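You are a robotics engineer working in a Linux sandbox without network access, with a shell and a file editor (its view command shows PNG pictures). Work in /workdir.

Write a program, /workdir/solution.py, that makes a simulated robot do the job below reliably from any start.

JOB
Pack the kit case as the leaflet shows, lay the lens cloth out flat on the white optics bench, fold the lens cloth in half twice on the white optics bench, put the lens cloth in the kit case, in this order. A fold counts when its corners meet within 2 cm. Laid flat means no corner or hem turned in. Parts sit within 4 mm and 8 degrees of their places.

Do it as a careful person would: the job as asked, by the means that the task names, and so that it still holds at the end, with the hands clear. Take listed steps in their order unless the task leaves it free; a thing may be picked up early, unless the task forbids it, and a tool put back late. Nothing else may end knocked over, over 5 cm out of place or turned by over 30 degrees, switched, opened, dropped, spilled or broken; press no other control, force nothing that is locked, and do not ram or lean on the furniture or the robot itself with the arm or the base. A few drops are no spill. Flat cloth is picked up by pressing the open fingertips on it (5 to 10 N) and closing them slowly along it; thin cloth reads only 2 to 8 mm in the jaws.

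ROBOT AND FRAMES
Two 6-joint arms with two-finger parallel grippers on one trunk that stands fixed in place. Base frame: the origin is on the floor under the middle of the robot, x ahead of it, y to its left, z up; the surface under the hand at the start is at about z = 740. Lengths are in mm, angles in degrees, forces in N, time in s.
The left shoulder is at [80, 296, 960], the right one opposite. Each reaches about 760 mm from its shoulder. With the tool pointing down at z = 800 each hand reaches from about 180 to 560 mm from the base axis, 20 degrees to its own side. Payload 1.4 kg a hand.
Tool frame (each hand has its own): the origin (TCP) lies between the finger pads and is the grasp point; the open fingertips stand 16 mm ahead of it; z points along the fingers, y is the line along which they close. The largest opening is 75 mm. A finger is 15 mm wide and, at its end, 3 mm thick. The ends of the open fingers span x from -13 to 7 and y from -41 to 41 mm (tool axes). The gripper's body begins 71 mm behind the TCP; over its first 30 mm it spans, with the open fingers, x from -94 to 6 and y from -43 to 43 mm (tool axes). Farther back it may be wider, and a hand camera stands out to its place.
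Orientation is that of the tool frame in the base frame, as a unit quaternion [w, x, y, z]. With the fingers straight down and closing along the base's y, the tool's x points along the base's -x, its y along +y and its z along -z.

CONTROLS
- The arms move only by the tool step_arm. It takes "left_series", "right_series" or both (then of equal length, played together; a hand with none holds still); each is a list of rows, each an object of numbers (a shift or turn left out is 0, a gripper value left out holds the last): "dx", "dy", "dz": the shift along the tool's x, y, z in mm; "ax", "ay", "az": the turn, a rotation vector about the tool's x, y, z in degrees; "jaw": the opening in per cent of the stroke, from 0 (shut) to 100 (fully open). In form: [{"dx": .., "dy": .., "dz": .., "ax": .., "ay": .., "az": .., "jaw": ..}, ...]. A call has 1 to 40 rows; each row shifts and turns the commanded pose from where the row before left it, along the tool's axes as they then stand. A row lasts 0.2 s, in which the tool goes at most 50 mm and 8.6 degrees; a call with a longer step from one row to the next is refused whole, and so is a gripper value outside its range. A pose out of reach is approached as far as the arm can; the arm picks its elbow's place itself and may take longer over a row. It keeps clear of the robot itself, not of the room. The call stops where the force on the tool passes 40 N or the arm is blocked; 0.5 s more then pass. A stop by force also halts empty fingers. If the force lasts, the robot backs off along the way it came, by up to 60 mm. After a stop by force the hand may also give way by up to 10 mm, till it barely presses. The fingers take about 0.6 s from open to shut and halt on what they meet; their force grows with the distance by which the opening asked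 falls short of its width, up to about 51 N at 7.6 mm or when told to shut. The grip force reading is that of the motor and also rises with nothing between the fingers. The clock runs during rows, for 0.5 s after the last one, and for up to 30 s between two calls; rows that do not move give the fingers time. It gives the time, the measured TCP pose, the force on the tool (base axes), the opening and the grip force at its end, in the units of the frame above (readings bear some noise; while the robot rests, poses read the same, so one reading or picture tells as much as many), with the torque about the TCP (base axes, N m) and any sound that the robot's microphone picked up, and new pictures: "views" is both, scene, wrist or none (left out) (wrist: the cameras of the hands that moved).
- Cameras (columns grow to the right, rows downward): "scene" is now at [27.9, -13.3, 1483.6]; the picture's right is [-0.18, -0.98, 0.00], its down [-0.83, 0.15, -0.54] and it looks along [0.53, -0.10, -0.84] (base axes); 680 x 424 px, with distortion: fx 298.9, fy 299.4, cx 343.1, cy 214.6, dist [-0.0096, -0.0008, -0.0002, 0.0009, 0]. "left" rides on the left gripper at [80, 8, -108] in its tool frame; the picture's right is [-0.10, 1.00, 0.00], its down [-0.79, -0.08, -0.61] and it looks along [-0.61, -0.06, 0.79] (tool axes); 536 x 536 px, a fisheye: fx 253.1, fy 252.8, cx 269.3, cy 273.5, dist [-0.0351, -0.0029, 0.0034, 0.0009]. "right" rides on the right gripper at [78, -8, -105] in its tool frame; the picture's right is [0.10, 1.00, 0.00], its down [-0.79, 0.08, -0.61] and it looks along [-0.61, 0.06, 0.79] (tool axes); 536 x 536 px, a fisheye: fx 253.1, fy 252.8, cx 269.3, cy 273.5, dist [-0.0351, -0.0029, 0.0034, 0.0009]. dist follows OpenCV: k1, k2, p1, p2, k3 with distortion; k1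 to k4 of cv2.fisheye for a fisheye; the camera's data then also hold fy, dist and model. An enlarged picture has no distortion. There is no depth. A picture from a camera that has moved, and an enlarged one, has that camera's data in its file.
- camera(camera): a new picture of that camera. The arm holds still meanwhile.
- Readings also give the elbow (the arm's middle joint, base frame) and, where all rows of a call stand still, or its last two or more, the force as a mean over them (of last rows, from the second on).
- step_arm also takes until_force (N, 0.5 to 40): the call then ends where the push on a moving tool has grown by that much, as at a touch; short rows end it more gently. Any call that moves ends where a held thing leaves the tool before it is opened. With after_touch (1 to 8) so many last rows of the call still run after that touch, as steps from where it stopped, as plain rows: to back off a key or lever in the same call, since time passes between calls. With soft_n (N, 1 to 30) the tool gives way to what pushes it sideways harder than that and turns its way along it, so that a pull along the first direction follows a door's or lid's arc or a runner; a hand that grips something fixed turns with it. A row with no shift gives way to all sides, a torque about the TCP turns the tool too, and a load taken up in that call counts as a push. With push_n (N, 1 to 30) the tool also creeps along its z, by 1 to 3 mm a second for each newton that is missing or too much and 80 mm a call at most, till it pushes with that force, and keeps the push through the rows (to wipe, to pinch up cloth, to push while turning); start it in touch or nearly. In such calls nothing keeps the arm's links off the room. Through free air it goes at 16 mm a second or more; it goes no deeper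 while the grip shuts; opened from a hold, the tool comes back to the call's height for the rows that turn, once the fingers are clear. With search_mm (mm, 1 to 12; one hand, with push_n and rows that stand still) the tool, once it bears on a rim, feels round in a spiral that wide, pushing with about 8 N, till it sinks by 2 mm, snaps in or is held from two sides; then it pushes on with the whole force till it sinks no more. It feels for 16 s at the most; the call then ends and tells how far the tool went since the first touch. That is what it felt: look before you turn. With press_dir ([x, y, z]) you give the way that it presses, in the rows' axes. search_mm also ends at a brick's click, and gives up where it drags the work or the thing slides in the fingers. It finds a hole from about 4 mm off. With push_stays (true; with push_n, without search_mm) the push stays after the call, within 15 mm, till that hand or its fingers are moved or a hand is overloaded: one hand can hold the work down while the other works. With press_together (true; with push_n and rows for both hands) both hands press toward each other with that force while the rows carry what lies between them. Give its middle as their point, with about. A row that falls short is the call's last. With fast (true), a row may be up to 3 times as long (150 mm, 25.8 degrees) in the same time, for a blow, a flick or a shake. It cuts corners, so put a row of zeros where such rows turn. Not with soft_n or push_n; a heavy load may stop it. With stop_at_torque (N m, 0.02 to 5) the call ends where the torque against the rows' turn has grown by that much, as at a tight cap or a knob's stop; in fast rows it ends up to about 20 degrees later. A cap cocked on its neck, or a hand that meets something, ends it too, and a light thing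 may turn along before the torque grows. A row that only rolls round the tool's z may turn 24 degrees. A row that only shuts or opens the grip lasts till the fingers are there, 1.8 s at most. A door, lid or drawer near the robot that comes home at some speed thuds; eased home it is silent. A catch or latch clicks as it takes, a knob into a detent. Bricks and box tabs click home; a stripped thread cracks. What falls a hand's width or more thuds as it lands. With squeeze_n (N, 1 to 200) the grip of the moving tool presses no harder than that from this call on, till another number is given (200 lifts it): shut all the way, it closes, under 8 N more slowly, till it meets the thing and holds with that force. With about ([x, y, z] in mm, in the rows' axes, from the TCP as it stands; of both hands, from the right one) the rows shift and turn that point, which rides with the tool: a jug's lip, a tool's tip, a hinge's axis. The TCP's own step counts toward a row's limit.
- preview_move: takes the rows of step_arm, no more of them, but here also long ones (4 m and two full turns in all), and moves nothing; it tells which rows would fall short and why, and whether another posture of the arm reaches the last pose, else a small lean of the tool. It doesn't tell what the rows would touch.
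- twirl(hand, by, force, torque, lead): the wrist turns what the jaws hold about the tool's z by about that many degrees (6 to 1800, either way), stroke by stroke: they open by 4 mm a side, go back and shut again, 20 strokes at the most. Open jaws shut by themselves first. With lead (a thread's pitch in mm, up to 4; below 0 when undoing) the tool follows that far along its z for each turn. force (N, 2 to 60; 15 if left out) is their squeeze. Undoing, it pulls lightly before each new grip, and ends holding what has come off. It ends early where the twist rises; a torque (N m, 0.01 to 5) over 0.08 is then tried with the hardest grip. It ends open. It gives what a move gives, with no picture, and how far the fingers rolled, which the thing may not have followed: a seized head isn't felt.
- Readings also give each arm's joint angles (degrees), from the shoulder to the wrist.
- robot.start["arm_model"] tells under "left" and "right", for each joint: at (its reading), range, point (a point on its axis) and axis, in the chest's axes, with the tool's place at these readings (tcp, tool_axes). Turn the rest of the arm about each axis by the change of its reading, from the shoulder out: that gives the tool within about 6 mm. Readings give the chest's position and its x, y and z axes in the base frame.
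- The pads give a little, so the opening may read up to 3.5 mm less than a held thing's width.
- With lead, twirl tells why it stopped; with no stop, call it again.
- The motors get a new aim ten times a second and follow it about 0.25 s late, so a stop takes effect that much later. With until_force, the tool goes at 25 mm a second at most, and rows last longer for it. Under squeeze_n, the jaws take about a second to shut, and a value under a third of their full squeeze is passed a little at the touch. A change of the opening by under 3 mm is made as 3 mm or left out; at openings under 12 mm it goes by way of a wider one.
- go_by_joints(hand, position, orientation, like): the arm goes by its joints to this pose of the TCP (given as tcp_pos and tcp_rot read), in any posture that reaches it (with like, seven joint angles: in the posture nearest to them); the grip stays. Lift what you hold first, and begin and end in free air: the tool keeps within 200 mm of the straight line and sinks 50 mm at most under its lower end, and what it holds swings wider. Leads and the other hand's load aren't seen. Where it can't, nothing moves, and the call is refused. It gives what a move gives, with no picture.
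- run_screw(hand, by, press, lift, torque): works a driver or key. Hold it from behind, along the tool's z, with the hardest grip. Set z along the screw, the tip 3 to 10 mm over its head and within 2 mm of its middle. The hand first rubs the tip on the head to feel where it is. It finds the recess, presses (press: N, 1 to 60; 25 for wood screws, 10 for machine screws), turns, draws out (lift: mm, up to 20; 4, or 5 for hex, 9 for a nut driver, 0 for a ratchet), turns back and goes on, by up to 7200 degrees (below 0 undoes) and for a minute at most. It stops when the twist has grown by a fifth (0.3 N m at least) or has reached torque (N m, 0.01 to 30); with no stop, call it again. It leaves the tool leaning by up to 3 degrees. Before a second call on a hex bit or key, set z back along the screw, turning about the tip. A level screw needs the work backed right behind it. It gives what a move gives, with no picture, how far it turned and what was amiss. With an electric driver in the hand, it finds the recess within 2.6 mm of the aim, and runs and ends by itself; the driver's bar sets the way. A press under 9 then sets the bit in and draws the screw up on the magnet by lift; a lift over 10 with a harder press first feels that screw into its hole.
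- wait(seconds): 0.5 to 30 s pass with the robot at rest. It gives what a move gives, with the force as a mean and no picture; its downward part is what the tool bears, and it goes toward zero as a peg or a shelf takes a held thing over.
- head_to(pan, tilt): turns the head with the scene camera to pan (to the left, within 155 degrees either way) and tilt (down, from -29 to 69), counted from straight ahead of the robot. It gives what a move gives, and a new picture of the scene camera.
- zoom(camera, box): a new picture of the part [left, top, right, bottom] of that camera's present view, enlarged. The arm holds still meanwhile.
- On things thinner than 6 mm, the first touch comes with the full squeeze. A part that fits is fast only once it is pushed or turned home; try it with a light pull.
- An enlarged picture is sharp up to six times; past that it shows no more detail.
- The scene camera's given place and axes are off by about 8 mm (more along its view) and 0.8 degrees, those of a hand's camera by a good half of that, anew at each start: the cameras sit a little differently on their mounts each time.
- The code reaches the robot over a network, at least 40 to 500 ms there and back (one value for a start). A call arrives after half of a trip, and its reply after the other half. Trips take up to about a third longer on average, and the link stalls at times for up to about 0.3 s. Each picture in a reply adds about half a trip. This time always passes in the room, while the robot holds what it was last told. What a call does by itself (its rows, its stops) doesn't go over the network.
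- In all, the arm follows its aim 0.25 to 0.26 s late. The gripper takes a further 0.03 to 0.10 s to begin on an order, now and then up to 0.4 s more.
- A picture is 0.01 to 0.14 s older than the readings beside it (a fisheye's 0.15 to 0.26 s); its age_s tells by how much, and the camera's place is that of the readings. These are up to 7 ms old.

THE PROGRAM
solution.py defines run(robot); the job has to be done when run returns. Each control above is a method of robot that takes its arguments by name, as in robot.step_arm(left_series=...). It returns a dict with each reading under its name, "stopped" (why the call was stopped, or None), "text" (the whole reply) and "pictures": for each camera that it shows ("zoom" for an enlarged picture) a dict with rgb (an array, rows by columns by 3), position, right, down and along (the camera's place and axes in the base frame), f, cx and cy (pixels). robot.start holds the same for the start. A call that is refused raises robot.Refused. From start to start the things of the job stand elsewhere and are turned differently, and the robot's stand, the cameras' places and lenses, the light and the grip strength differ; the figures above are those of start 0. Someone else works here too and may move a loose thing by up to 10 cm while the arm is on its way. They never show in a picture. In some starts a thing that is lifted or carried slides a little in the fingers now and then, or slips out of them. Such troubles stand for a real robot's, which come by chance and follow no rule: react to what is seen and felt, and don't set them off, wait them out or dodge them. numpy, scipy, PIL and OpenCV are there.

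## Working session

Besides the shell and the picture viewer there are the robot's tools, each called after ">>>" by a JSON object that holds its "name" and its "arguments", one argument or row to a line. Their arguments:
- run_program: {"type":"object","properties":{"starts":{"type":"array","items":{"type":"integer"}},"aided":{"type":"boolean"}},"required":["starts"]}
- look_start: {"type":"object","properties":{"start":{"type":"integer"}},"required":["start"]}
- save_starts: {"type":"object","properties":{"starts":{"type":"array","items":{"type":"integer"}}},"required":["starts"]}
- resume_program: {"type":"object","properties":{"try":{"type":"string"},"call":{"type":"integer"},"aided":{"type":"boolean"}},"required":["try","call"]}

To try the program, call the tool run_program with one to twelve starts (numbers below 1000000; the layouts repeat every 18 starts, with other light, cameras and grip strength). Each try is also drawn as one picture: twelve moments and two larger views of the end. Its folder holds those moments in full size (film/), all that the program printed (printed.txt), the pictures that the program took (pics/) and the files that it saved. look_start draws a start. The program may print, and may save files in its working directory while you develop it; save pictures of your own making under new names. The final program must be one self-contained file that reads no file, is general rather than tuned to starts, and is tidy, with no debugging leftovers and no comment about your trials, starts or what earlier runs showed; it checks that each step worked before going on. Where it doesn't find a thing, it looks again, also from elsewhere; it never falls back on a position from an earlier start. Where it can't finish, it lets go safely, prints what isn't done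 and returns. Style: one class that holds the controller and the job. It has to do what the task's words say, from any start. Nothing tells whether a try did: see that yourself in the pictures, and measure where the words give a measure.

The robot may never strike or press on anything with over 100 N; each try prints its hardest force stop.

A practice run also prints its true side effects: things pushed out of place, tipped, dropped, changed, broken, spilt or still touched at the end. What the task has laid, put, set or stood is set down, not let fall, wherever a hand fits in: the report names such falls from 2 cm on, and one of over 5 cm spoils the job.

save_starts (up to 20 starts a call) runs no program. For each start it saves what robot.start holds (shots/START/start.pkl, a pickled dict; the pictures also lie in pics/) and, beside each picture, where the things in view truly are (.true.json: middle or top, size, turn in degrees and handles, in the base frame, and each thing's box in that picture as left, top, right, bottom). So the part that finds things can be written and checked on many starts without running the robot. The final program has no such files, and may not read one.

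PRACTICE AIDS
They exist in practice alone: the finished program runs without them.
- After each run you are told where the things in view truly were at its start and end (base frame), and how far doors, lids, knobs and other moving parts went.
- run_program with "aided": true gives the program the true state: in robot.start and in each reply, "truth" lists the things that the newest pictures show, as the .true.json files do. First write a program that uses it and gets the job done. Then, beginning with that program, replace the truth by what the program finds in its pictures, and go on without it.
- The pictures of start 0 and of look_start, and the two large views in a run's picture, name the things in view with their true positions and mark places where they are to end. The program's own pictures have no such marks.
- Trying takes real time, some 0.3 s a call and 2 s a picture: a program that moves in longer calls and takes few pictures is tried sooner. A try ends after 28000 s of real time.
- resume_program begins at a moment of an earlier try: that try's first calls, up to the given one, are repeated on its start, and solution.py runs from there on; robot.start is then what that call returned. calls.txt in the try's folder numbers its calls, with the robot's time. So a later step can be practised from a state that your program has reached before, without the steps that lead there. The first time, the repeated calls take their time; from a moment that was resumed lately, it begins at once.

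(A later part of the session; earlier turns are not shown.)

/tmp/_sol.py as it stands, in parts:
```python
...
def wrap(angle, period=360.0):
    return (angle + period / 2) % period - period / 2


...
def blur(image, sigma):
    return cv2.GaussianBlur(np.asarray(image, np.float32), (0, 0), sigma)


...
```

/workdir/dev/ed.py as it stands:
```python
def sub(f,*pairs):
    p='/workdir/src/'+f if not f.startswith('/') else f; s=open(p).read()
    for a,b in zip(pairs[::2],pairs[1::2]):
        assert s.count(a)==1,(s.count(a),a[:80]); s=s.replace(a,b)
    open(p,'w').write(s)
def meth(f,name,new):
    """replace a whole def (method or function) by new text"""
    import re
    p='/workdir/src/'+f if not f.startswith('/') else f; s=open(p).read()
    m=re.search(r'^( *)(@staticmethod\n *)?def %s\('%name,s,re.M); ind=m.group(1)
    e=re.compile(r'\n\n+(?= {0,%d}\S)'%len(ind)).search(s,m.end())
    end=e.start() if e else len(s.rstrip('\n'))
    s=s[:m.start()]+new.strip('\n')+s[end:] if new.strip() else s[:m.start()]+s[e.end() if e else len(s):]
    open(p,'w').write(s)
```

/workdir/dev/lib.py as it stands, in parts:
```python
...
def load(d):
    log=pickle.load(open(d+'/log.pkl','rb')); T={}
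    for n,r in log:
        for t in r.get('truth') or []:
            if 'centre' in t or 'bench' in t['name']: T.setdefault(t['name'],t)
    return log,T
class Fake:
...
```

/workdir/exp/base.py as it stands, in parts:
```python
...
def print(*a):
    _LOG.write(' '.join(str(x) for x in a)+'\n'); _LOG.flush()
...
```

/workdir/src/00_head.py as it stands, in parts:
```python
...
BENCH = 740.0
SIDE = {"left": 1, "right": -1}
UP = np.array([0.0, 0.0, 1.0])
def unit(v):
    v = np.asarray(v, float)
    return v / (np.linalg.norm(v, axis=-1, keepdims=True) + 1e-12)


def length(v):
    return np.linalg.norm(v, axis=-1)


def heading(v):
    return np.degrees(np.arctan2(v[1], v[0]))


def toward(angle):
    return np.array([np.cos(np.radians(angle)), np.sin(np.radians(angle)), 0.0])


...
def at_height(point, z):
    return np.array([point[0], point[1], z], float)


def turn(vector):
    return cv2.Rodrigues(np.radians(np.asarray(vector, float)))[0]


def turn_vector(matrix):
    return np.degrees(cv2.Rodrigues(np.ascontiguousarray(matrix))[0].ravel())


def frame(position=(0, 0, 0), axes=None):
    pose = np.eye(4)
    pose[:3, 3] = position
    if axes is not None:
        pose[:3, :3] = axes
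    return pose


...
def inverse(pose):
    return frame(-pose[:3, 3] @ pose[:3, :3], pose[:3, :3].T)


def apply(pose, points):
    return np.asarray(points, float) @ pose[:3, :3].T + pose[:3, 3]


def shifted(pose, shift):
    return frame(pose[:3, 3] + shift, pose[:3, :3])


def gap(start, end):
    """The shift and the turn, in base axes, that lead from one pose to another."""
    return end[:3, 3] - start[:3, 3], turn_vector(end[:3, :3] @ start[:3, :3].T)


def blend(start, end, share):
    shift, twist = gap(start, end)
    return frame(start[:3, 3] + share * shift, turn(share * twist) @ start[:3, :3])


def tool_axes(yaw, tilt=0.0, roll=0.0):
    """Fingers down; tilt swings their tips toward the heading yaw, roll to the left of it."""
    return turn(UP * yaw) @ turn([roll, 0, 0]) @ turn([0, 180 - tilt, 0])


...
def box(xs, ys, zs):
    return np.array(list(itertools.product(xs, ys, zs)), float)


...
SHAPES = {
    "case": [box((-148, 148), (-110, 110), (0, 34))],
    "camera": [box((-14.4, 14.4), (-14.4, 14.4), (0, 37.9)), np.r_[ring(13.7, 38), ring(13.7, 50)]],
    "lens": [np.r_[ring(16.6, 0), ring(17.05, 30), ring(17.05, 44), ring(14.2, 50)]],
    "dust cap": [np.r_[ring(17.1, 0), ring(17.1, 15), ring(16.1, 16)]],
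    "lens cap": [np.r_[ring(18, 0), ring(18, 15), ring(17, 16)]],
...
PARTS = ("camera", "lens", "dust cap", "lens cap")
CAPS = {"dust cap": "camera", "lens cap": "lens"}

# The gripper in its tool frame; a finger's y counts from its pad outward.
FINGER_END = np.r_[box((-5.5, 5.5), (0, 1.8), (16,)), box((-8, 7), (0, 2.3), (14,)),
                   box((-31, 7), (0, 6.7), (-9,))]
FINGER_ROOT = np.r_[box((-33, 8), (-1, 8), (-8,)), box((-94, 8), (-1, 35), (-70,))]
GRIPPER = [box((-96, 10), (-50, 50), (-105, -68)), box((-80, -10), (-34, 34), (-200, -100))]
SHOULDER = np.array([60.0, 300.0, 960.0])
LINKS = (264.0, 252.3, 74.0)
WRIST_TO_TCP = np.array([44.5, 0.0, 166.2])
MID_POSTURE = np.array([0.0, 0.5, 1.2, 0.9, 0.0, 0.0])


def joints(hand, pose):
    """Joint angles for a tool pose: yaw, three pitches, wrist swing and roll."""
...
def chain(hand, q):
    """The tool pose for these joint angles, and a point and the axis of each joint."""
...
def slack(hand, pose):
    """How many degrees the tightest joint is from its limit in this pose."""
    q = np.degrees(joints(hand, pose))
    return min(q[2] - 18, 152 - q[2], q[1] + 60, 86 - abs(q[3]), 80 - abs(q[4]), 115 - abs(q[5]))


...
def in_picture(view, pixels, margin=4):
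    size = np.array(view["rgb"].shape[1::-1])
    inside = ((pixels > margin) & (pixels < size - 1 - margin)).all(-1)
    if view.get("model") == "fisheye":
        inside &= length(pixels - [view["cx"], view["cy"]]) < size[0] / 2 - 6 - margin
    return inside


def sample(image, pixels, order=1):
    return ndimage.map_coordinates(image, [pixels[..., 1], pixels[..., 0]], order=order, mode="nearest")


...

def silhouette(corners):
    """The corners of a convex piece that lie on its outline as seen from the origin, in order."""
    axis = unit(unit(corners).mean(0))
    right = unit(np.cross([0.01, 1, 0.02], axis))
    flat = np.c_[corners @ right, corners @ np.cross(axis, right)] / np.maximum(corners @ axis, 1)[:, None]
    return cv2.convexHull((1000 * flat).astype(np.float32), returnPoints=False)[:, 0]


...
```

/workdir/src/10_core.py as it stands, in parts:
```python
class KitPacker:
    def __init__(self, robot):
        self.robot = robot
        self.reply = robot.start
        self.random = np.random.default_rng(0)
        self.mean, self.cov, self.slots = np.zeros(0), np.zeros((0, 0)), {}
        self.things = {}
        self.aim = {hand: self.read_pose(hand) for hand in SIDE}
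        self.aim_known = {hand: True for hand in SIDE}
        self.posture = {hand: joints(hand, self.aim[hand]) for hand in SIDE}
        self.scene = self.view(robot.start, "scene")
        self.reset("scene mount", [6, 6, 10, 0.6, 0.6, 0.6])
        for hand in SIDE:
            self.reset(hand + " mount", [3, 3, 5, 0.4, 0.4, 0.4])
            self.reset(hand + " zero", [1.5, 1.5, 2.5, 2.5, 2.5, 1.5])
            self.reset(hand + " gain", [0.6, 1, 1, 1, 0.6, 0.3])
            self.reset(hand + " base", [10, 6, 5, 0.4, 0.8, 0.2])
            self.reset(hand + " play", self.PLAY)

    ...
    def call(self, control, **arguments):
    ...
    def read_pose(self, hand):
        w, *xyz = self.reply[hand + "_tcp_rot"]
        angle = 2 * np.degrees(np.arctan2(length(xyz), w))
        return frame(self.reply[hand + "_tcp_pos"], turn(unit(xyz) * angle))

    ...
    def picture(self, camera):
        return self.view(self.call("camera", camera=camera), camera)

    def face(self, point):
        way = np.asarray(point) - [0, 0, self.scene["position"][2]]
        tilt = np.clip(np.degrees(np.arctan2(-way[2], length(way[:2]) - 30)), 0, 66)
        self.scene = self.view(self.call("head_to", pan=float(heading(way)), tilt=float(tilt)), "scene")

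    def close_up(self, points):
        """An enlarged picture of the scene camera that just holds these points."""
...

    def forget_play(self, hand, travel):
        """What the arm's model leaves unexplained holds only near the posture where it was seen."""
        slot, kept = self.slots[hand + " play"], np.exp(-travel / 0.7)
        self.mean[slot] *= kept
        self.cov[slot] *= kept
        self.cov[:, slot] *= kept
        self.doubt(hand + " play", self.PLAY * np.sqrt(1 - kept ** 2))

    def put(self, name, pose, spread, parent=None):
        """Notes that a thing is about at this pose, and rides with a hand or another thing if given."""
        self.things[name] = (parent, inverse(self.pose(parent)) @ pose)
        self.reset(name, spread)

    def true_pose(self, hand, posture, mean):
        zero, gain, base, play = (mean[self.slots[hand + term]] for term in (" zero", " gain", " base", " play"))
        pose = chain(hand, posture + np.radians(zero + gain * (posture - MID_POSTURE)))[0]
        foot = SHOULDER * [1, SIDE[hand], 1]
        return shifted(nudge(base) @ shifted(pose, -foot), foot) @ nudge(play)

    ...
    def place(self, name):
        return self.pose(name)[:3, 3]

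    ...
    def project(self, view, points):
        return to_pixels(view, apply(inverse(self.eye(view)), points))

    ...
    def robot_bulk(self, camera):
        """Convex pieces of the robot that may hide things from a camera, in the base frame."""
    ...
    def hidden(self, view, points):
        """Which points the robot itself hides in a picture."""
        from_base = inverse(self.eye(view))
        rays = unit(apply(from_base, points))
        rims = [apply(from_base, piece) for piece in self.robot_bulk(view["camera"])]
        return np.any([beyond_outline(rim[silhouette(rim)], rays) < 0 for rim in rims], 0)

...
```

View /workdir/dev/m.png

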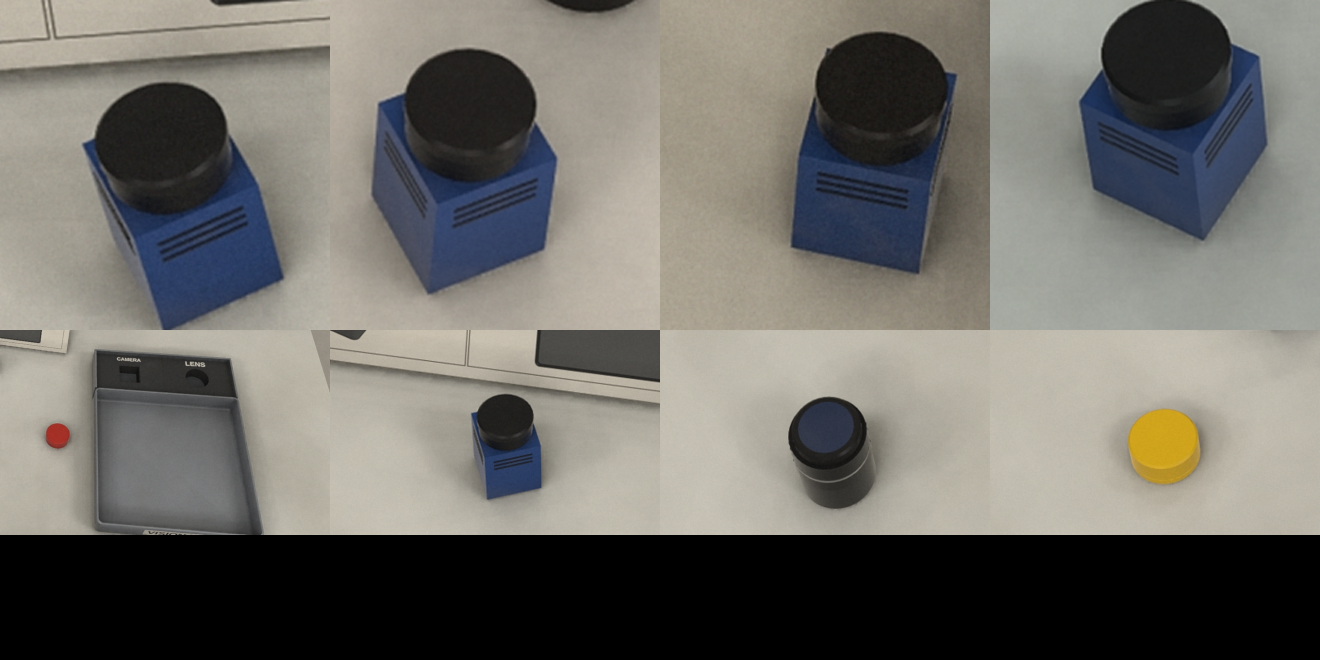

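```bash
cd /workdir && cat > src/20_motion.py <<'E'

    # ------------------------------------------------------------------ motion

    def command_for(self, hand, target):
        """The pose to ask of an arm so that its tool truly gets to the target."""
        pose = target
        for _ in range(4):
            posture = joints(hand, pose)
            pose = chain(hand, posture)[0] @ inverse(self.true_pose(hand, posture, self.mean)) @ target
        return pose

    def leeway(self, hand, target):
        return slack(hand, self.command_for(hand, target))

    def move(self, paths, pace=40, jaw=None, rest=0, relative=False, **options):
        """Leads hands through lists of true poses; pace is the longest row, jaw the opening in mm.

        With relative, each arm keeps its present lag behind its command, so that small steps come true.
        """
        ways = {}
        for hand, path in paths.items():
            lag, twist = gap(self.read_pose(hand), self.aim[hand]) if relative else np.zeros((2, 3))
            commands = [self.command_for(hand, pose) for pose in path]
            ways[hand] = [self.aim[hand]] + [frame(c[:3, 3] + lag, turn(twist) @ c[:3, :3]) for c in commands]
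        legs = np.array([[length(np.array(gap(a, b))) for a, b in zip(way, way[1:])] for way in ways.values()])
        counts = np.ceil((legs / [pace, 8]).max((0, 2)) + 1e-6).astype(int)
        steps = {hand: [blend(a, b, (i + 1) / n) for a, b, n in zip(way, way[1:], counts) for i in range(n)]
                 + way[-1:] * rest for hand, way in ways.items()}
        for first in range(0, counts.sum() + rest, 40):
            reply = self.play({hand: poses[first:first + 40] for hand, poses in steps.items()}, jaw, options)
            if reply["stopped"]:
                break
        return reply

    def play(self, steps, jaw, options):
        """Sends one call's rows and keeps track of the commanded poses."""
        series = {}
        for hand, poses in steps.items():
            poses.insert(0, self.aim[hand])
            changes = [inverse(a) @ b for a, b in zip(poses, poses[1:])]
            rows = [np.r_[change[:3, 3], turn_vector(change[:3, :3])].round(4).tolist() for change in changes]
            series[hand + "_series"] = [dict(zip(("dx", "dy", "dz", "ax", "ay", "az"), row)) for row in rows]
            if jaw is not None:
                series[hand + "_series"][0]["jaw"] = jaw / 0.75
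        reply = self.call("step_arm", **series, **options)
        for hand, poses in steps.items():
            read = self.read_pose(hand)
            if reply["stopped"] or "push_n" in options:
                nearest = min(poses, key=lambda pose: length(np.array(gap(pose, read))) @ [1, 2])
                self.aim[hand], self.aim_known[hand] = frame(read[:3, 3], nearest[:3, :3]), False
            else:
                self.aim[hand] = poses[-1]
        return reply

    def go(self, hand, *poses, **options):
        return self.move({hand: poses}, **options)

    def travel(self, paths, **options):
        """A move that ends in free air, where the readings tell what the arms have been commanded."""
        reply = self.move(paths, **options)
        if reply["stopped"]:
            raise Setback("the move was stopped: " + reply["stopped"])
        for hand in paths:
            if not self.aim_known[hand]:
                self.aim[hand], self.aim_known[hand] = self.read_pose(hand), True
        return reply

    def grip(self, hands, *openings, **options):
        rows = [{"jaw": opening / 0.75} for opening in openings]
        return self.call("step_arm", **{hand + "_series": rows for hand in hands}, **options)

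    def rise(self, hands, height, **options):
        """Lifts hands straight up, to this height of the TCP at the least."""
        return self.travel({hand: [shifted(self.pose(hand), UP * max(0, height - self.place(hand)[2]))]
                            for hand in hands}, **options)

    def park(self, hands, **options):
        """Takes hands out of the scene camera's sight."""
        spots = {hand: frame([250, 520 * SIDE[hand], 980], tool_axes(30 * SIDE[hand])) for hand in hands}
        paths = {hand: [shifted(self.pose(hand), UP * max(0, 870 - self.place(hand)[2])), spot]
                 for hand, spot in spots.items() if length(spot[:3, 3] - self.place(hand)) > 50}
        if paths:
            self.travel(paths, pace=48, **options)
E
python3 - <<'E'
import sys; sys.path.insert(0,'dev')
from ed import *
sub('10_core.py','class KitPacker:','class Setback(Exception):\n    """A step did not work out and has to be begun again."""\n\n\nclass KitPacker:')
sub('00_head.py','''box((-5.5, 5.5), (0, 1.8), (16,)), box((-8, 7), (0, 2.3), (14,)),
                   box((-31, 7), (0, 6.7), (-9,))]''','''box((-5.5, 5.5), (0.2, 2), (16,)), box((-8, 7), (0.2, 2.5), (14,)),
                   box((-31,), (1.1, 6.9), (-9,)), box((7,), (0.2, 6.9), (-9,))]''')
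s=open('src/00_head.py').read().rstrip('\n')+'\n\n\n'; open('src/00_head.py','w').write(s)
import cv2,numpy as np
im=cv2.imread('runs/002_start0/pics/003_zoom.png'); sc=im.shape[1]/680
H=cv2.getPerspectiveTransform(np.float32([[130,46],[579,90],[535,398],[146,347]])*sc,np.float32([[0,0],[840,0],[840,594],[0,594]]))
w=cv2.warpPerspective(im,H,(840,594))
g=cv2.resize(w.min(2).astype(np.float32),(28,20),interpolation=cv2.INTER_AREA); g/=np.percentile(g,90)
for r in g: print(''.join('#' if v<.5 else '+' if v<.8 else '.' for v in r))
E
```

```text
............................
............................
......++....+++....+.+...+#.
.......+....+++....+.+...+#.
............................
...#++......................
..+####...#...+++#.....##...
.+#+##...+#++.++##+...+++...
.####+..++++++++++++..+++++.
...++..++++++++++++..++++++.
.......+++++++++++...++++++.
++...+#...........+++.++++..
.....++...+##++.....####+...
..........######+...#####...
...+.....+######+...#####...
...##...+#######....#####...
+#+++..+#######.....#####...
+####++.+#####+.....#####...
+++###+...++#+......#####...
.++++++.............+++++...
```

```bash
cd /workdir/dev && cat > a7.py <<'E'
from lib import *
import json
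H={}
for s in range(18):
    for cam in ('scene','left','right'):
        f=glob.glob(f'/workdir/shots/{s}/pics/*{cam}.png')[0]; im=cv2.imread(f)[...,::-1]
        d=json.load(open(f[:-4]+'.true.json')); d=d if isinstance(d,list) else d.get('things')
        hsv=cv2.cvtColor(blur(im/255.,.6),cv2.COLOR_RGB2HSV)
        for t in d:
            if 'box' in t and t['name'] in('vision camera','dust cap','lens cap','lens cloth'):
                l,tp,r,b=[max(0,int(v)) for v in t['box']]; p=hsv[tp:b,l:r].reshape(-1,3); p=p[(p[:,1]>.5)&(p[:,2]>.2)]
                if len(p)>25: H.setdefault((t['name'],cam=='scene'),[]).append(np.r_[np.percentile(wrap(p[:,0]),[10,50,90]),np.median(p[:,1:],0)*100])
        g=im.min(2); p=hsv[g>np.percentile(g,70)]; H.setdefault(('white',cam=='scene'),[]).append(np.r_[0,0,0,np.median(p[:,1:],0)*100])
for k,v in sorted(H.items()): print(k,len(v),np.min(v,0),np.median(v,0),np.max(v,0))
im=cv2.imread('../runs/002_start0/pics/003_zoom.png'); sc=im.shape[1]/680; print(im.shape)
Hm=cv2.getPerspectiveTransform(np.float32([[130,46],[579,90],[535,398],[146,347]])*sc,np.float32([[0,0],[840,0],[840,594],[0,594]]))
w=cv2.warpPerspective(im,Hm,(840,594))
g=cv2.resize(w.min(2).astype(np.float32),(14,10),interpolation=cv2.INTER_AREA); g/=g.max()
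print([''.join(str(int(round(9*v))) for v in r) for r in g])
E
python3 a7.py
```

```text
('dust cap', False) 35 [36.6 38.6 40.1 72.1 54.9] [42.2 44.3 45.  82.2 73.4] [45.5 49.3 53.5 87.4 99.2]
('dust cap', True) 18 [40.2 42.5 43.2 75.3 60.2] [43.  44.4 45.  78.2 72.1] [46.1 47.4 47.7 81.2 83.6]
('lens cap', False) 28 [ 1.   2.1  3.3 63.4 39.2] [ 3.8  4.3  5.8 73.3 60.8] [ 5.3  7.   9.5 79.5 92. ]
('lens cap', True) 17 [ 1.2  2.1  2.6 67.1 44.4] [ 4.1  4.6  6.5 72.6 58.1] [ 5.1  6.4 10.6 76.7 68.8]
('lens cloth', False) 36 [14.7 17.2 18.7 59.9 38. ] [17.7 19.6 20.9 71.4 56.6] [19.4 20.8 37.  77.  78.4]
('lens cloth', True) 18 [16.4 18.3 19.6 63.8 43.2] [18.9 20.1 21.4 73.5 54.4] [20.2 21.3 35.  77.4 69.8]
('vision camera', False) 22 [-141.7 -140.3 -139.3   51.    23.1] [-139.8 -138.8 -137.3   55.9   29.1] [-136.8 -136.  -135.1   61.    38.3]
('vision camera', True) 5 [-140.8 -140.1 -139.3   51.5   23.9] [-140.2 -139.3 -138.4   53.7   30.5] [-137.3 -136.4 -135.5   56.8   33.9]
('white', False) 36 [ 0.   0.   0.   2.8 50.1] [ 0.   0.   0.   9.9 69.9] [ 0.   0.   0.  23.3 98.2]
('white', True) 18 [ 0.   0.   0.   2.2 61.8] [ 0.   0.   0.   9.3 72.2] [ 0.   0.   0.  19.7 84.2]
(423, 680, 3)
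['88888888888889', '89869968977985', '97799999999988', '84477585489678', '75686556567557', '78768778777668', '88878435883369', '86786443884469', '64674447884468', '65578768875578']
```

```bash
cd /workdir && python3 - <<'E'
import sys; sys.path.insert(0,'dev')
from ed import *
sub('00_head.py','''CAPS = {"dust cap": "camera", "lens cap": "lens"}
''','''CAPS = {"dust cap": "camera", "lens cap": "lens"}
HEIGHT = {name: max(piece[:, 2].max() for piece in pieces) for name, pieces in SHAPES.items()}
# Where each part belongs: on which thing, and where in that thing's frame.
SEATS = {"camera": ("case", (109, 53.5, 4)), "lens": ("case", (109, -53.5, 4)),
         "dust cap": ("camera", (0, 0, 38)), "lens cap": ("lens", (0, 0, 38))}
TRAY = (-38, 0, 4)
HUES = {"lens cap": (0, 11), "cloth": (21, 9), "dust cap": (46, 12), "camera": (220, 18)}

# Coarse brightness patterns in cells of 30 mm: the leaflet's print and the case amid the bench.
LEAFLET_PRINT = ("88888888888889 89869968977985 97799999999988 84477585489678 75686556567557 "
                 "78768778777668 88878435883369 86786443884469 64674447884468 65578768875578")
CASE_PRINT = "999999999 " + "911111119 " * 3 + "933333339 " * 7 + "777777777 999999999"
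LEAFLET_SLOPE = np.array([0.454, 0, 0.891])
''','''def silhouette(corners):''','''def coloured(view, name):
    """Which pixels have the colour of this thing."""
    if "hsv" not in view:
        view["hsv"] = cv2.split(cv2.cvtColor(blur(view["rgb"] / 255.0, 0.6), cv2.COLOR_RGB2HSV))
    hue, saturation, value = view["hsv"]
    if name in HUES:
        return (np.abs(wrap(hue - HUES[name][0])) < HUES[name][1]) & (saturation > 0.42) & (value > 0.1)
    white = np.percentile(value[::4, ::4], 85)
    return value < 0.36 * white if name == "lens" else (value > 0.6 * white) & (saturation < 0.27)


def grid(xs, ys, z=BENCH):
    return np.stack(np.meshgrid(xs, ys, [z], indexing="ij"), -1)[:, :, 0].astype(float)


def silhouette(corners):''')
E
cat > src/30_find.py <<'E'

    # ------------------------------------------------------------------ finding things

    def overview(self):
        self.park(SIDE)
        self.face([480, 0, BENCH])

    def find_pattern(self, pattern, corner, down):
        """The pose on the bench in which a brightness pattern fits the scene best, and its correlation.

        In the thing's own frame, the pattern's rows begin at corner and follow each other along down.
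        """
        shades = np.array([list(map(float, row)) for row in pattern.split()])
        rows, columns = np.indices(shades.shape).reshape(2, -1, 1) + 0.5
        cells = corner + 30 * rows * down - 30 * columns * np.array([0, 1, 0])
        shades = unit(shades.ravel() - shades.mean())
        image = blur(self.scene["rgb"].min(2), 2.5)
        best = (-1, np.array([550, 0, BENCH]), 0)
        for step, count, yaws in ((16, 20, (-20, -7, 7, 20)), (3, 6, range(-8, 9, 2))):
            _, middle, facing = best
            spots = middle + grid(np.arange(-count, count), np.arange(-2 * count, 2 * count), 0).reshape(-1, 3) * step
            for yaw in facing + np.array(yaws):
                seen = sample(image, self.project(self.scene, spots[:, None] + cells @ turn(UP * yaw).T))
                seen -= seen.mean(1, keepdims=True)
                score = seen @ shades / np.hypot(length(seen), 8 * np.sqrt(len(cells)))
                best = max(best, (score.max(), spots[score.argmax()], yaw), key=lambda entry: entry[0])
        return frame(best[1], turn(UP * best[2])), best[0]

    def find_front_edge(self):
        """Walks from the case toward the robot till the bench's white ends."""
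        case = self.place("case")
        view = self.close_up(box((150, case[0]), (case[1] + 150, case[1] + 500), (BENCH,)))
        xs = np.arange(case[0], 150, -1.0)
        pixels = self.project(view, grid(xs, case[1] + np.arange(150, 500, 5)))
        profile = np.percentile(sample(view["rgb"].min(2), pixels), 70, axis=1)
        return xs[np.argmax(np.r_[profile[:-1] < 0.8 * np.median(profile[:80]), True])]

    def spot(self, name):
        """Places on the bench where the scene picture shows something like this part, the likeliest first."""
        points = grid(np.arange(190, 860, 3), np.arange(-720, 720, 3), BENCH + 0.6 * HEIGHT[name])
        pixels = self.project(self.scene, points)
        like = coloured(self.scene, name) - 2.0 * (name == "lens") * coloured(self.scene, "camera") * (
            self.scene["hsv"][1] > 0.5)
        like = sample(like, pixels)
        score = blur(like, 2.5) - 1.5 * blur(like.clip(0), 9)
        unlike_bench = sample(1.0 * (self.scene["hsv"][1] > 0.27), pixels) * (like < 0.5)
        score -= blur(unlike_bench, 10)
        peaks = (score == ndimage.maximum_filter(score, 13)) & (score > 0.15) & in_picture(self.scene, pixels)
        spots = points[peaks][np.argsort(-score[peaks])]
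        return [at_height(point, BENCH) for point in spots if not self.hidden(self.scene, point)]

    def find_part(self, name):
        """Looks for a part that stands on the bench, and checks its outline in an enlarged picture."""
        for spot in self.spot(name)[:4]:
            view = self.close_up(spot + box((-50, 50), (-50, 50), (0, 50)))
            trials = []
            for yaw in (0, 30, 60) if name == "camera" else (0,):
                self.put(name, frame(spot, turn(UP * yaw)), [5, 5, 0, 0, 0, 15 * (name == "camera")])
                before = self.belief()
                trials.append((self.observe(view, [name], 3).get(name, 0), self.belief()))
                self.restore(before)
            share, belief = max(trials, key=lambda trial: trial[0])
            if share > 0.7:
                self.restore(belief)
                return True
        self.things.pop(name, None)
        return False

    def survey(self):
        """Finds the leaflet, the case, the bench's edge and the parts."""
        self.park(SIDE)
        for aside in (0, -250, 250, -100):
            self.face([480, aside, BENCH])
            self.leaflet, fit = self.find_pattern(LEAFLET_PRINT, 298 * LEAFLET_SLOPE + [0, 210, 0], -LEAFLET_SLOPE)
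            case, _ = self.find_pattern(CASE_PRINT, np.array([178, 135, 30]), np.array([-1, 0, 0]))
            self.put("case", case, [6, 6, 0, 0, 0, 3])
            view = self.close_up(apply(case, 1.25 * SHAPES["case"][0]))
            if fit > 0.6 and self.observe(view, ["case"], 4).get("case", 0) > 0.6:
                break
        else:
            raise Setback("the case or the leaflet was not found")
        for name in PARTS:
            self.find_part(name)

    def calibrate(self, hand):
        """Shows a hand's camera the things from several poses, from which the filter learns the arm's errors."""
        side = SIDE[hand]
        middle = np.mean([self.place(name) for name in self.things], 0)
        middle[0] = min(middle[0], self.leaflet[0, 3] - 80, 480)
        bearing = heading(middle - SHOULDER * [1, side, 1])
        known = 0
        for back, height, swing, tilt, roll in ((110, 900, 0, 10, 0), (130, 870, 40, 20, 0), (60, 870, -20, 25, 12),
                                                (150, 850, 10, 0, -12), (50, 920, 45, 15, 10)):
            yaw = bearing + side * swing
            pose = frame(at_height(middle - back * toward(yaw), height), tool_axes(yaw, tilt, roll))
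            while slack(hand, pose) < 20 and pose[0, 3] > 250:
                pose = shifted(pose, -10 * toward(bearing))
            view = self.view(self.travel({hand: [pose]}, rest=1, views="wrist"), hand)
            before = self.belief()
            shares = self.observe(view, starts=6 if known < 2 else 2)
            if known or sum(shares.get(name, 0) > 0.7 for name in self.things) >= min(3, len(self.things)):
                known += 1
            else:
                self.restore(before)
        if known < 2:
            raise Setback("the %s hand's camera did not recognise the things" % hand)
E
python3 - <<'E'
import sys; sys.path.insert(0,'dev')
from ed import *
sub('10_core.py','''    def forget_play(''','''    def belief(self):
        return self.mean.copy(), self.cov.copy(), dict(self.things), dict(self.slots)

    def restore(self, belief):
        self.mean, self.cov, self.things, self.slots = (item.copy() for item in belief)

    def forget_play(''','''        """Which points the robot itself hides in a picture."""''','''        """Which points the robot or the leaflet hides in a picture."""''',
'''        rims = [apply(from_base, piece) for piece in self.robot_bulk(view["camera"])]
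''','''        sheet = apply(self.leaflet, [up * LEAFLET_SLOPE + [0, y, 0] for up in (30, 300) for y in (-210, 210)])
        rims = [apply(from_base, piece) for piece in self.robot_bulk(view["camera"]) + [sheet]]
''','''        self.things = {}
''','''        self.things = {}
        self.leaflet = self.front_edge = None
''')
E
cat > exp/dev.py <<'E'


import pickle, time, traceback
np.set_printoptions(precision=1, suppress=True, linewidth=200)
_LOG = open('out.txt', 'w')
def say(*a):
    _LOG.write(' '.join(('%.2f' % x if isinstance(x, float) else str(x)) for x in a) + '\n'); _LOG.flush()
TN = {'case': 'kit case', 'camera': 'vision camera', 'lens': 'camera lens', 'dust cap': 'dust cap', 'lens cap': 'lens cap'}
class Dev(KitPacker):
    def __init__(s, robot):
        s.log = []; s.T = {}; s.npic = 0; s.t0 = time.time()
        s.note('start', {}, robot.start)
        super().__init__(robot)
    def note(s, name, args, r):
        for t in r.get('truth') or []:
            if 'centre' in t or 'bench' in t['name']: s.T[t['name']] = t
        s.log.append(dict(name=name, args=args, r=r))
    def state(s): return pickle.dumps({k: v for k, v in s.__dict__.items() if k not in ('robot', 'log', 'reply', 'scene')} | {'scene': {k: v for k, v in s.scene.items() if k not in ('hsv', 'shades', 'rgb')}})
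    def call(s, control, **a):
        s.log[-1]['state'] = s.state()
        r = super().call(control, **a); s.note(control, a, r)
        n = len(s.log) - 1
        if control == 'step_arm':
            for h in SIDE:
                if h + '_series' in a:
                    p = s.pose(h); z = p[:3, 2]
                    say(n, 't%.0f/%.0f' % (r['t'], time.time() - s.t0), h[0], p[:3, 3], 'yaw %.0f tilt %.0f' % (heading(p[:3, 1]) - 90, np.degrees(np.arccos(-z[2]))), 'F', np.array(r[h + '_contact_force']), 'op', r[h + '_opening'], r[h + '_grip_force'],
                        {k: v for k, v in a.items() if 'series' not in k and k != 'press_dir'} or '', (r['stopped'] or '')[:60], r.get('sound', ''))
        else: say(n, control, a)
        return r
    def errors(s, names):
        return {n: (apply(s.pose(n), UP * HEIGHT[n] / 2) - s.T[TN[n]]['centre']).round(1).tolist() for n in names if n in s.things and TN[n] in s.T}
    def observe(s, view, names=None, starts=0):
        h = view['camera']; a = s.pose(h) if h in SIDE else None
        o = super().observe(view, names, starts)
        say('    obs', h[0], {k: round(v, 2) for k, v in o.items()}, np.r_[gap(a, s.pose(h))] if h in SIDE else '')
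        return o
    def save(s):
        s.log[-1]['state'] = s.state(); pickle.dump(s.log, open('log.pkl', 'wb'))
def run(robot):
    k = Dev(robot)
    try: main(k)
    except Exception: say(traceback.format_exc()); print('EXC')
    finally: k.save()
E
cat > exp/e4.py <<'E'
def main(k):
    k.survey()
    say(k.errors(TN), k.leaflet[:3,3], heading(k.leaflet[:3,0]), k.T['leaflet']['centre'], k.T['leaflet']['yaw'])
    for h in ('left','right'):
        k.calibrate(h)
        if h=='left': k.park([h]); say('edge',k.find_front_edge(),k.T['white optics bench']['top'][0]-295)
    say(k.errors(TN))
    h='right'; c=k.place('case')
    for p,yaw,tilt in ((c+[-60,0,4+16],0,10),(c+[0,0,4+16],30,28)):
        P=frame(p,tool_axes(yaw,tilt))
        k.travel({h:[shifted(P,UP*70),shifted(P,UP*15)]},jaw=0)
        k.go(h,shifted(P,UP*3),pace=4); k.go(h,shifted(P,-UP*3),pace=4)
        Q=k.read_pose(h); q=joints(h,Q); _,pts,ax=chain(h,q)
        J=np.cross(ax,Q[:3,3]+16*Q[:3,2]-pts)/1000
        for F in (4,8,12,16,20,10):
            dq=J@(-F*UP)/np.array([80,80,80,10,10,10])
            k.play({h:[blend(k.aim[h],chain(h,q+dq)[0],u) for u in (.25,.5,.75,1,1)]},None,{})
            say('   F',F,np.r_[gap(Q,k.read_pose(h))])
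        k.play({h:[blend(k.aim[h],Q,u) for u in (.25,.5,.75,1,1)]},None,{})
        k.rise([h],830)
E
cat > dev/mk.sh <<'E'
#!/bin/bash
cd /workdir; if [ $# = 0 ]; then cat src/[0-9]*.py > solution.py; else cat src/[0-9]*.py exp/dev.py "$@" > solution.py; fi; python3 -m py_compile solution.py; python3 -m pyflakes solution.py 2>/dev/null | grep -v redefin | head
E
dev/mk.sh exp/e4.py
cd dev; cat > t4.py <<'E'
from lib import *
import json
for s in range(18):
    st=pickle.load(open(f'/workdir/shots/{s}/start.pkl','rb')); k=KitPacker(Fake(st))
    T={t['name']:t for t in json.load(open(glob.glob(f'/workdir/shots/{s}/pics/*scene.true.json')[0])) if 'centre' in t}
    t0=time.time()
    k.leaflet,f=k.find_pattern(LEAFLET_PRINT,298*LEAFLET_SLOPE+[0,210,0],-LEAFLET_SLOPE)
    c,g=k.find_pattern(CASE_PRINT,np.array([178,135,30]),np.array([-1,0,0]))
    o=[]
    for n in PARTS:
        sp=k.spot(n); o.append([int(length((p-T[TN[n]]['centre'])[:2])) for p in sp] if TN[n] in T else '-')
    print(s,'%.2f %.2f'%(f,g),(k.leaflet[:3,3]-T['leaflet']['centre'])[:2],round(heading(k.leaflet[:3,0])-90-T['leaflet']['yaw']),(c[:3,3]-T['kit case']['centre'])[:2],round(heading(c[:3,0])),o,'%.1f'%(time.time()-t0))
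E
python3 t4.py
```

```text
Traceback (most recent call last):
  File "/workdir/dev/t4.py", line 12, in <module>
    print(s,'%.2f %.2f'%(f,g),(k.leaflet[:3,3]-T['leaflet']['centre'])[:2],round(heading(k.leaflet[:3,0])-90-T['leaflet']['yaw']),(c[:3,3]-T['kit case']['centre'])[:2],round(heading(c[:3,0])),o,'%.1f'%(time.time()-t0))
                                               ~^^^^^^^^^^^
KeyError: 'leaflet'
```

```bash
cd /workdir/dev; sed -i "s|T={t\['name'\]:t for t in json.load(open(glob.glob(f'/workdir/shots/{s}/pics/\*scene.true.json')\[0\])) if 'centre' in t}|T={t['name']:t for g in glob.glob(f'/workdir/shots/{s}/pics/*.true.json') for t in json.load(open(g)) if 'centre' in t}; T.setdefault('leaflet',dict(centre=[0,0,0],yaw=0))|" t4.py; python3 t4.py
```

```text
Traceback (most recent call last):
  File "/workdir/dev/t4.py", line 12, in <module>
    print(s,'%.2f %.2f'%(f,g),(k.leaflet[:3,3]-T['leaflet']['centre'])[:2],round(heading(k.leaflet[:3,0])-90-T['leaflet']['yaw']),(c[:3,3]-T['kit case']['centre'])[:2],round(heading(c[:3,0])),o,'%.1f'%(time.time()-t0))
                                                                                                                                           ~^^^^^^^^^^^^
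KeyError: 'kit case'
```

>>> {"name": "run_program", "arguments": {
  "starts": [1,10,16],
  "aided": true
}}

```text
start 1: the program ran to its end; ended at 7 s after 8 calls; force stops 0; side effects: none; picture: runs/006_start1/film.png
truly, at the start (base frame, mm): vision camera middle [482.0, -136.0, 765.0], turned 140.0 degrees; camera lens middle [545.0, -20.0, 765.0], turned -37.0 degrees; dust cap middle [380.0, -102.0, 748.0], turned 70.0 degrees; lens cap middle [686.0, -204.0, 748.0], turned 78.0 degrees; lens cloth middle [482.0, 329.0, 760.0], its own corners [[452.0, 390.0, 741.0], [506.0, 338.0, 747.0], [555.0, 216.0, 741.0], [546.0, 269.0, 744.0]], 21% lying open; white optics bench top [605.0, -30.0, 740.0], turned -90.0 degrees; kit case top [460.0, -355.0, 744.0], turned -90.0 degrees; kit case middle [498.0, -355.0, 757.0], turned -90.0 degrees
truly, at the end (base frame, mm): vision camera middle [482.0, -136.0, 765.0], turned 140.0 degrees; camera lens middle [545.0, -20.0, 765.0], turned -37.0 degrees; dust cap middle [380.0, -102.0, 748.0], turned 70.0 degrees; lens cap middle [686.0, -204.0, 748.0], turned 78.0 degrees; lens cloth middle [482.0, 329.0, 760.0], its own corners [[452.0, 390.0, 741.0], [506.0, 338.0, 747.0], [555.0, 216.0, 741.0], [546.0, 269.0, 744.0]], 21% lying open; white optics bench top [605.0, -30.0, 740.0], turned -90.0 degrees; kit case top [460.0, -355.0, 744.0], turned -90.0 degrees; kit case middle [498.0, -355.0, 757.0], turned -90.0 degrees
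EXC

start 10: the program ran to its end; ended at 75 s after 41 calls; force stops 0; side effects: none; picture: runs/006_start10/film.png
truly, at the start (base frame, mm): vision camera middle [395.0, 115.0, 765.0], turned 153.0 degrees; camera lens middle [563.0, 64.0, 765.0], turned 145.0 degrees; dust cap middle [386.0, -39.0, 748.0], turned 63.0 degrees; lens cap middle [534.0, 147.0, 748.0], turned 178.0 degrees; lens cloth middle [489.0, 440.0, 756.0], its own corners [[441.0, 500.0, 741.0], [512.0, 438.0, 741.0], [606.0, 343.0, 741.0], [467.0, 455.0, 776.0]], 21% lying open; white optics bench top [555.0, 120.0, 740.0], turned -90.0 degrees; kit case top [410.0, -205.0, 744.0], turned -90.0 degrees; kit case middle [448.0, -205.0, 757.0], turned -90.0 degrees; leaflet middle [735.0, 81.0, 873.0], turned -95.0 degrees
truly, at the end (base frame, mm): vision camera middle [395.0, 115.0, 765.0], turned 153.0 degrees; camera lens middle [563.0, 64.0, 765.0], turned 145.0 degrees; dust cap middle [386.0, -39.0, 748.0], turned 63.0 degrees; lens cap middle [534.0, 147.0, 748.0], turned 178.0 degrees; lens cloth middle [489.0, 440.0, 756.0], its own corners [[441.0, 500.0, 741.0], [512.0, 438.0, 741.0], [606.0, 343.0, 741.0], [467.0, 455.0, 776.0]], 21% lying open; white optics bench top [555.0, 120.0, 740.0], turned -90.0 degrees; kit case top [410.0, -205.0, 744.0], turned -90.0 degrees; kit case middle [448.0, -205.0, 757.0], turned -90.0 degrees; leaflet middle [735.0, 81.0, 873.0], turned -95.0 degrees

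start 16: the program ran to its end; ended at 77 s after 42 calls; force stops 0; side effects: none; picture: runs/006_start16/film.png
truly, at the start (base frame, mm): vision camera middle [501.0, -34.0, 765.0], turned 82.0 degrees; camera lens middle [541.0, 19.0, 765.0], turned -179.0 degrees; dust cap middle [417.0, -28.0, 748.0], turned -109.0 degrees; lens cap middle [355.0, -81.0, 748.0], turned 161.0 degrees; lens cloth middle [556.0, 366.0, 761.0], its own corners [[543.0, 429.0, 741.0], [580.0, 357.0, 741.0], [588.0, 234.0, 741.0], [608.0, 293.0, 762.0]], 20% lying open; white optics bench top [605.0, 70.0, 740.0], turned -90.0 degrees; kit case top [460.0, -255.0, 744.0], turned -90.0 degrees; kit case middle [498.0, -255.0, 757.0], turned -90.0 degrees; leaflet middle [706.0, 94.0, 873.0], turned -87.0 degrees
truly, at the end (base frame, mm): vision camera middle [501.0, -34.0, 765.0], turned 82.0 degrees; camera lens middle [541.0, 19.0, 765.0], turned -179.0 degrees; dust cap middle [417.0, -28.0, 748.0], turned -109.0 degrees; lens cap middle [355.0, -81.0, 748.0], turned 161.0 degrees; lens cloth middle [556.0, 366.0, 761.0], its own corners [[543.0, 429.0, 741.0], [580.0, 357.0, 741.0], [588.0, 234.0, 741.0], [608.0, 293.0, 762.0]], 20% lying open; white optics bench top [605.0, 70.0, 740.0], turned -90.0 degrees; kit case top [460.0, -255.0, 744.0], turned -90.0 degrees; kit case middle [498.0, -255.0, 757.0], turned -90.0 degrees; leaflet middle [706.0, 94.0, 873.0], turned -87.0 degrees
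```

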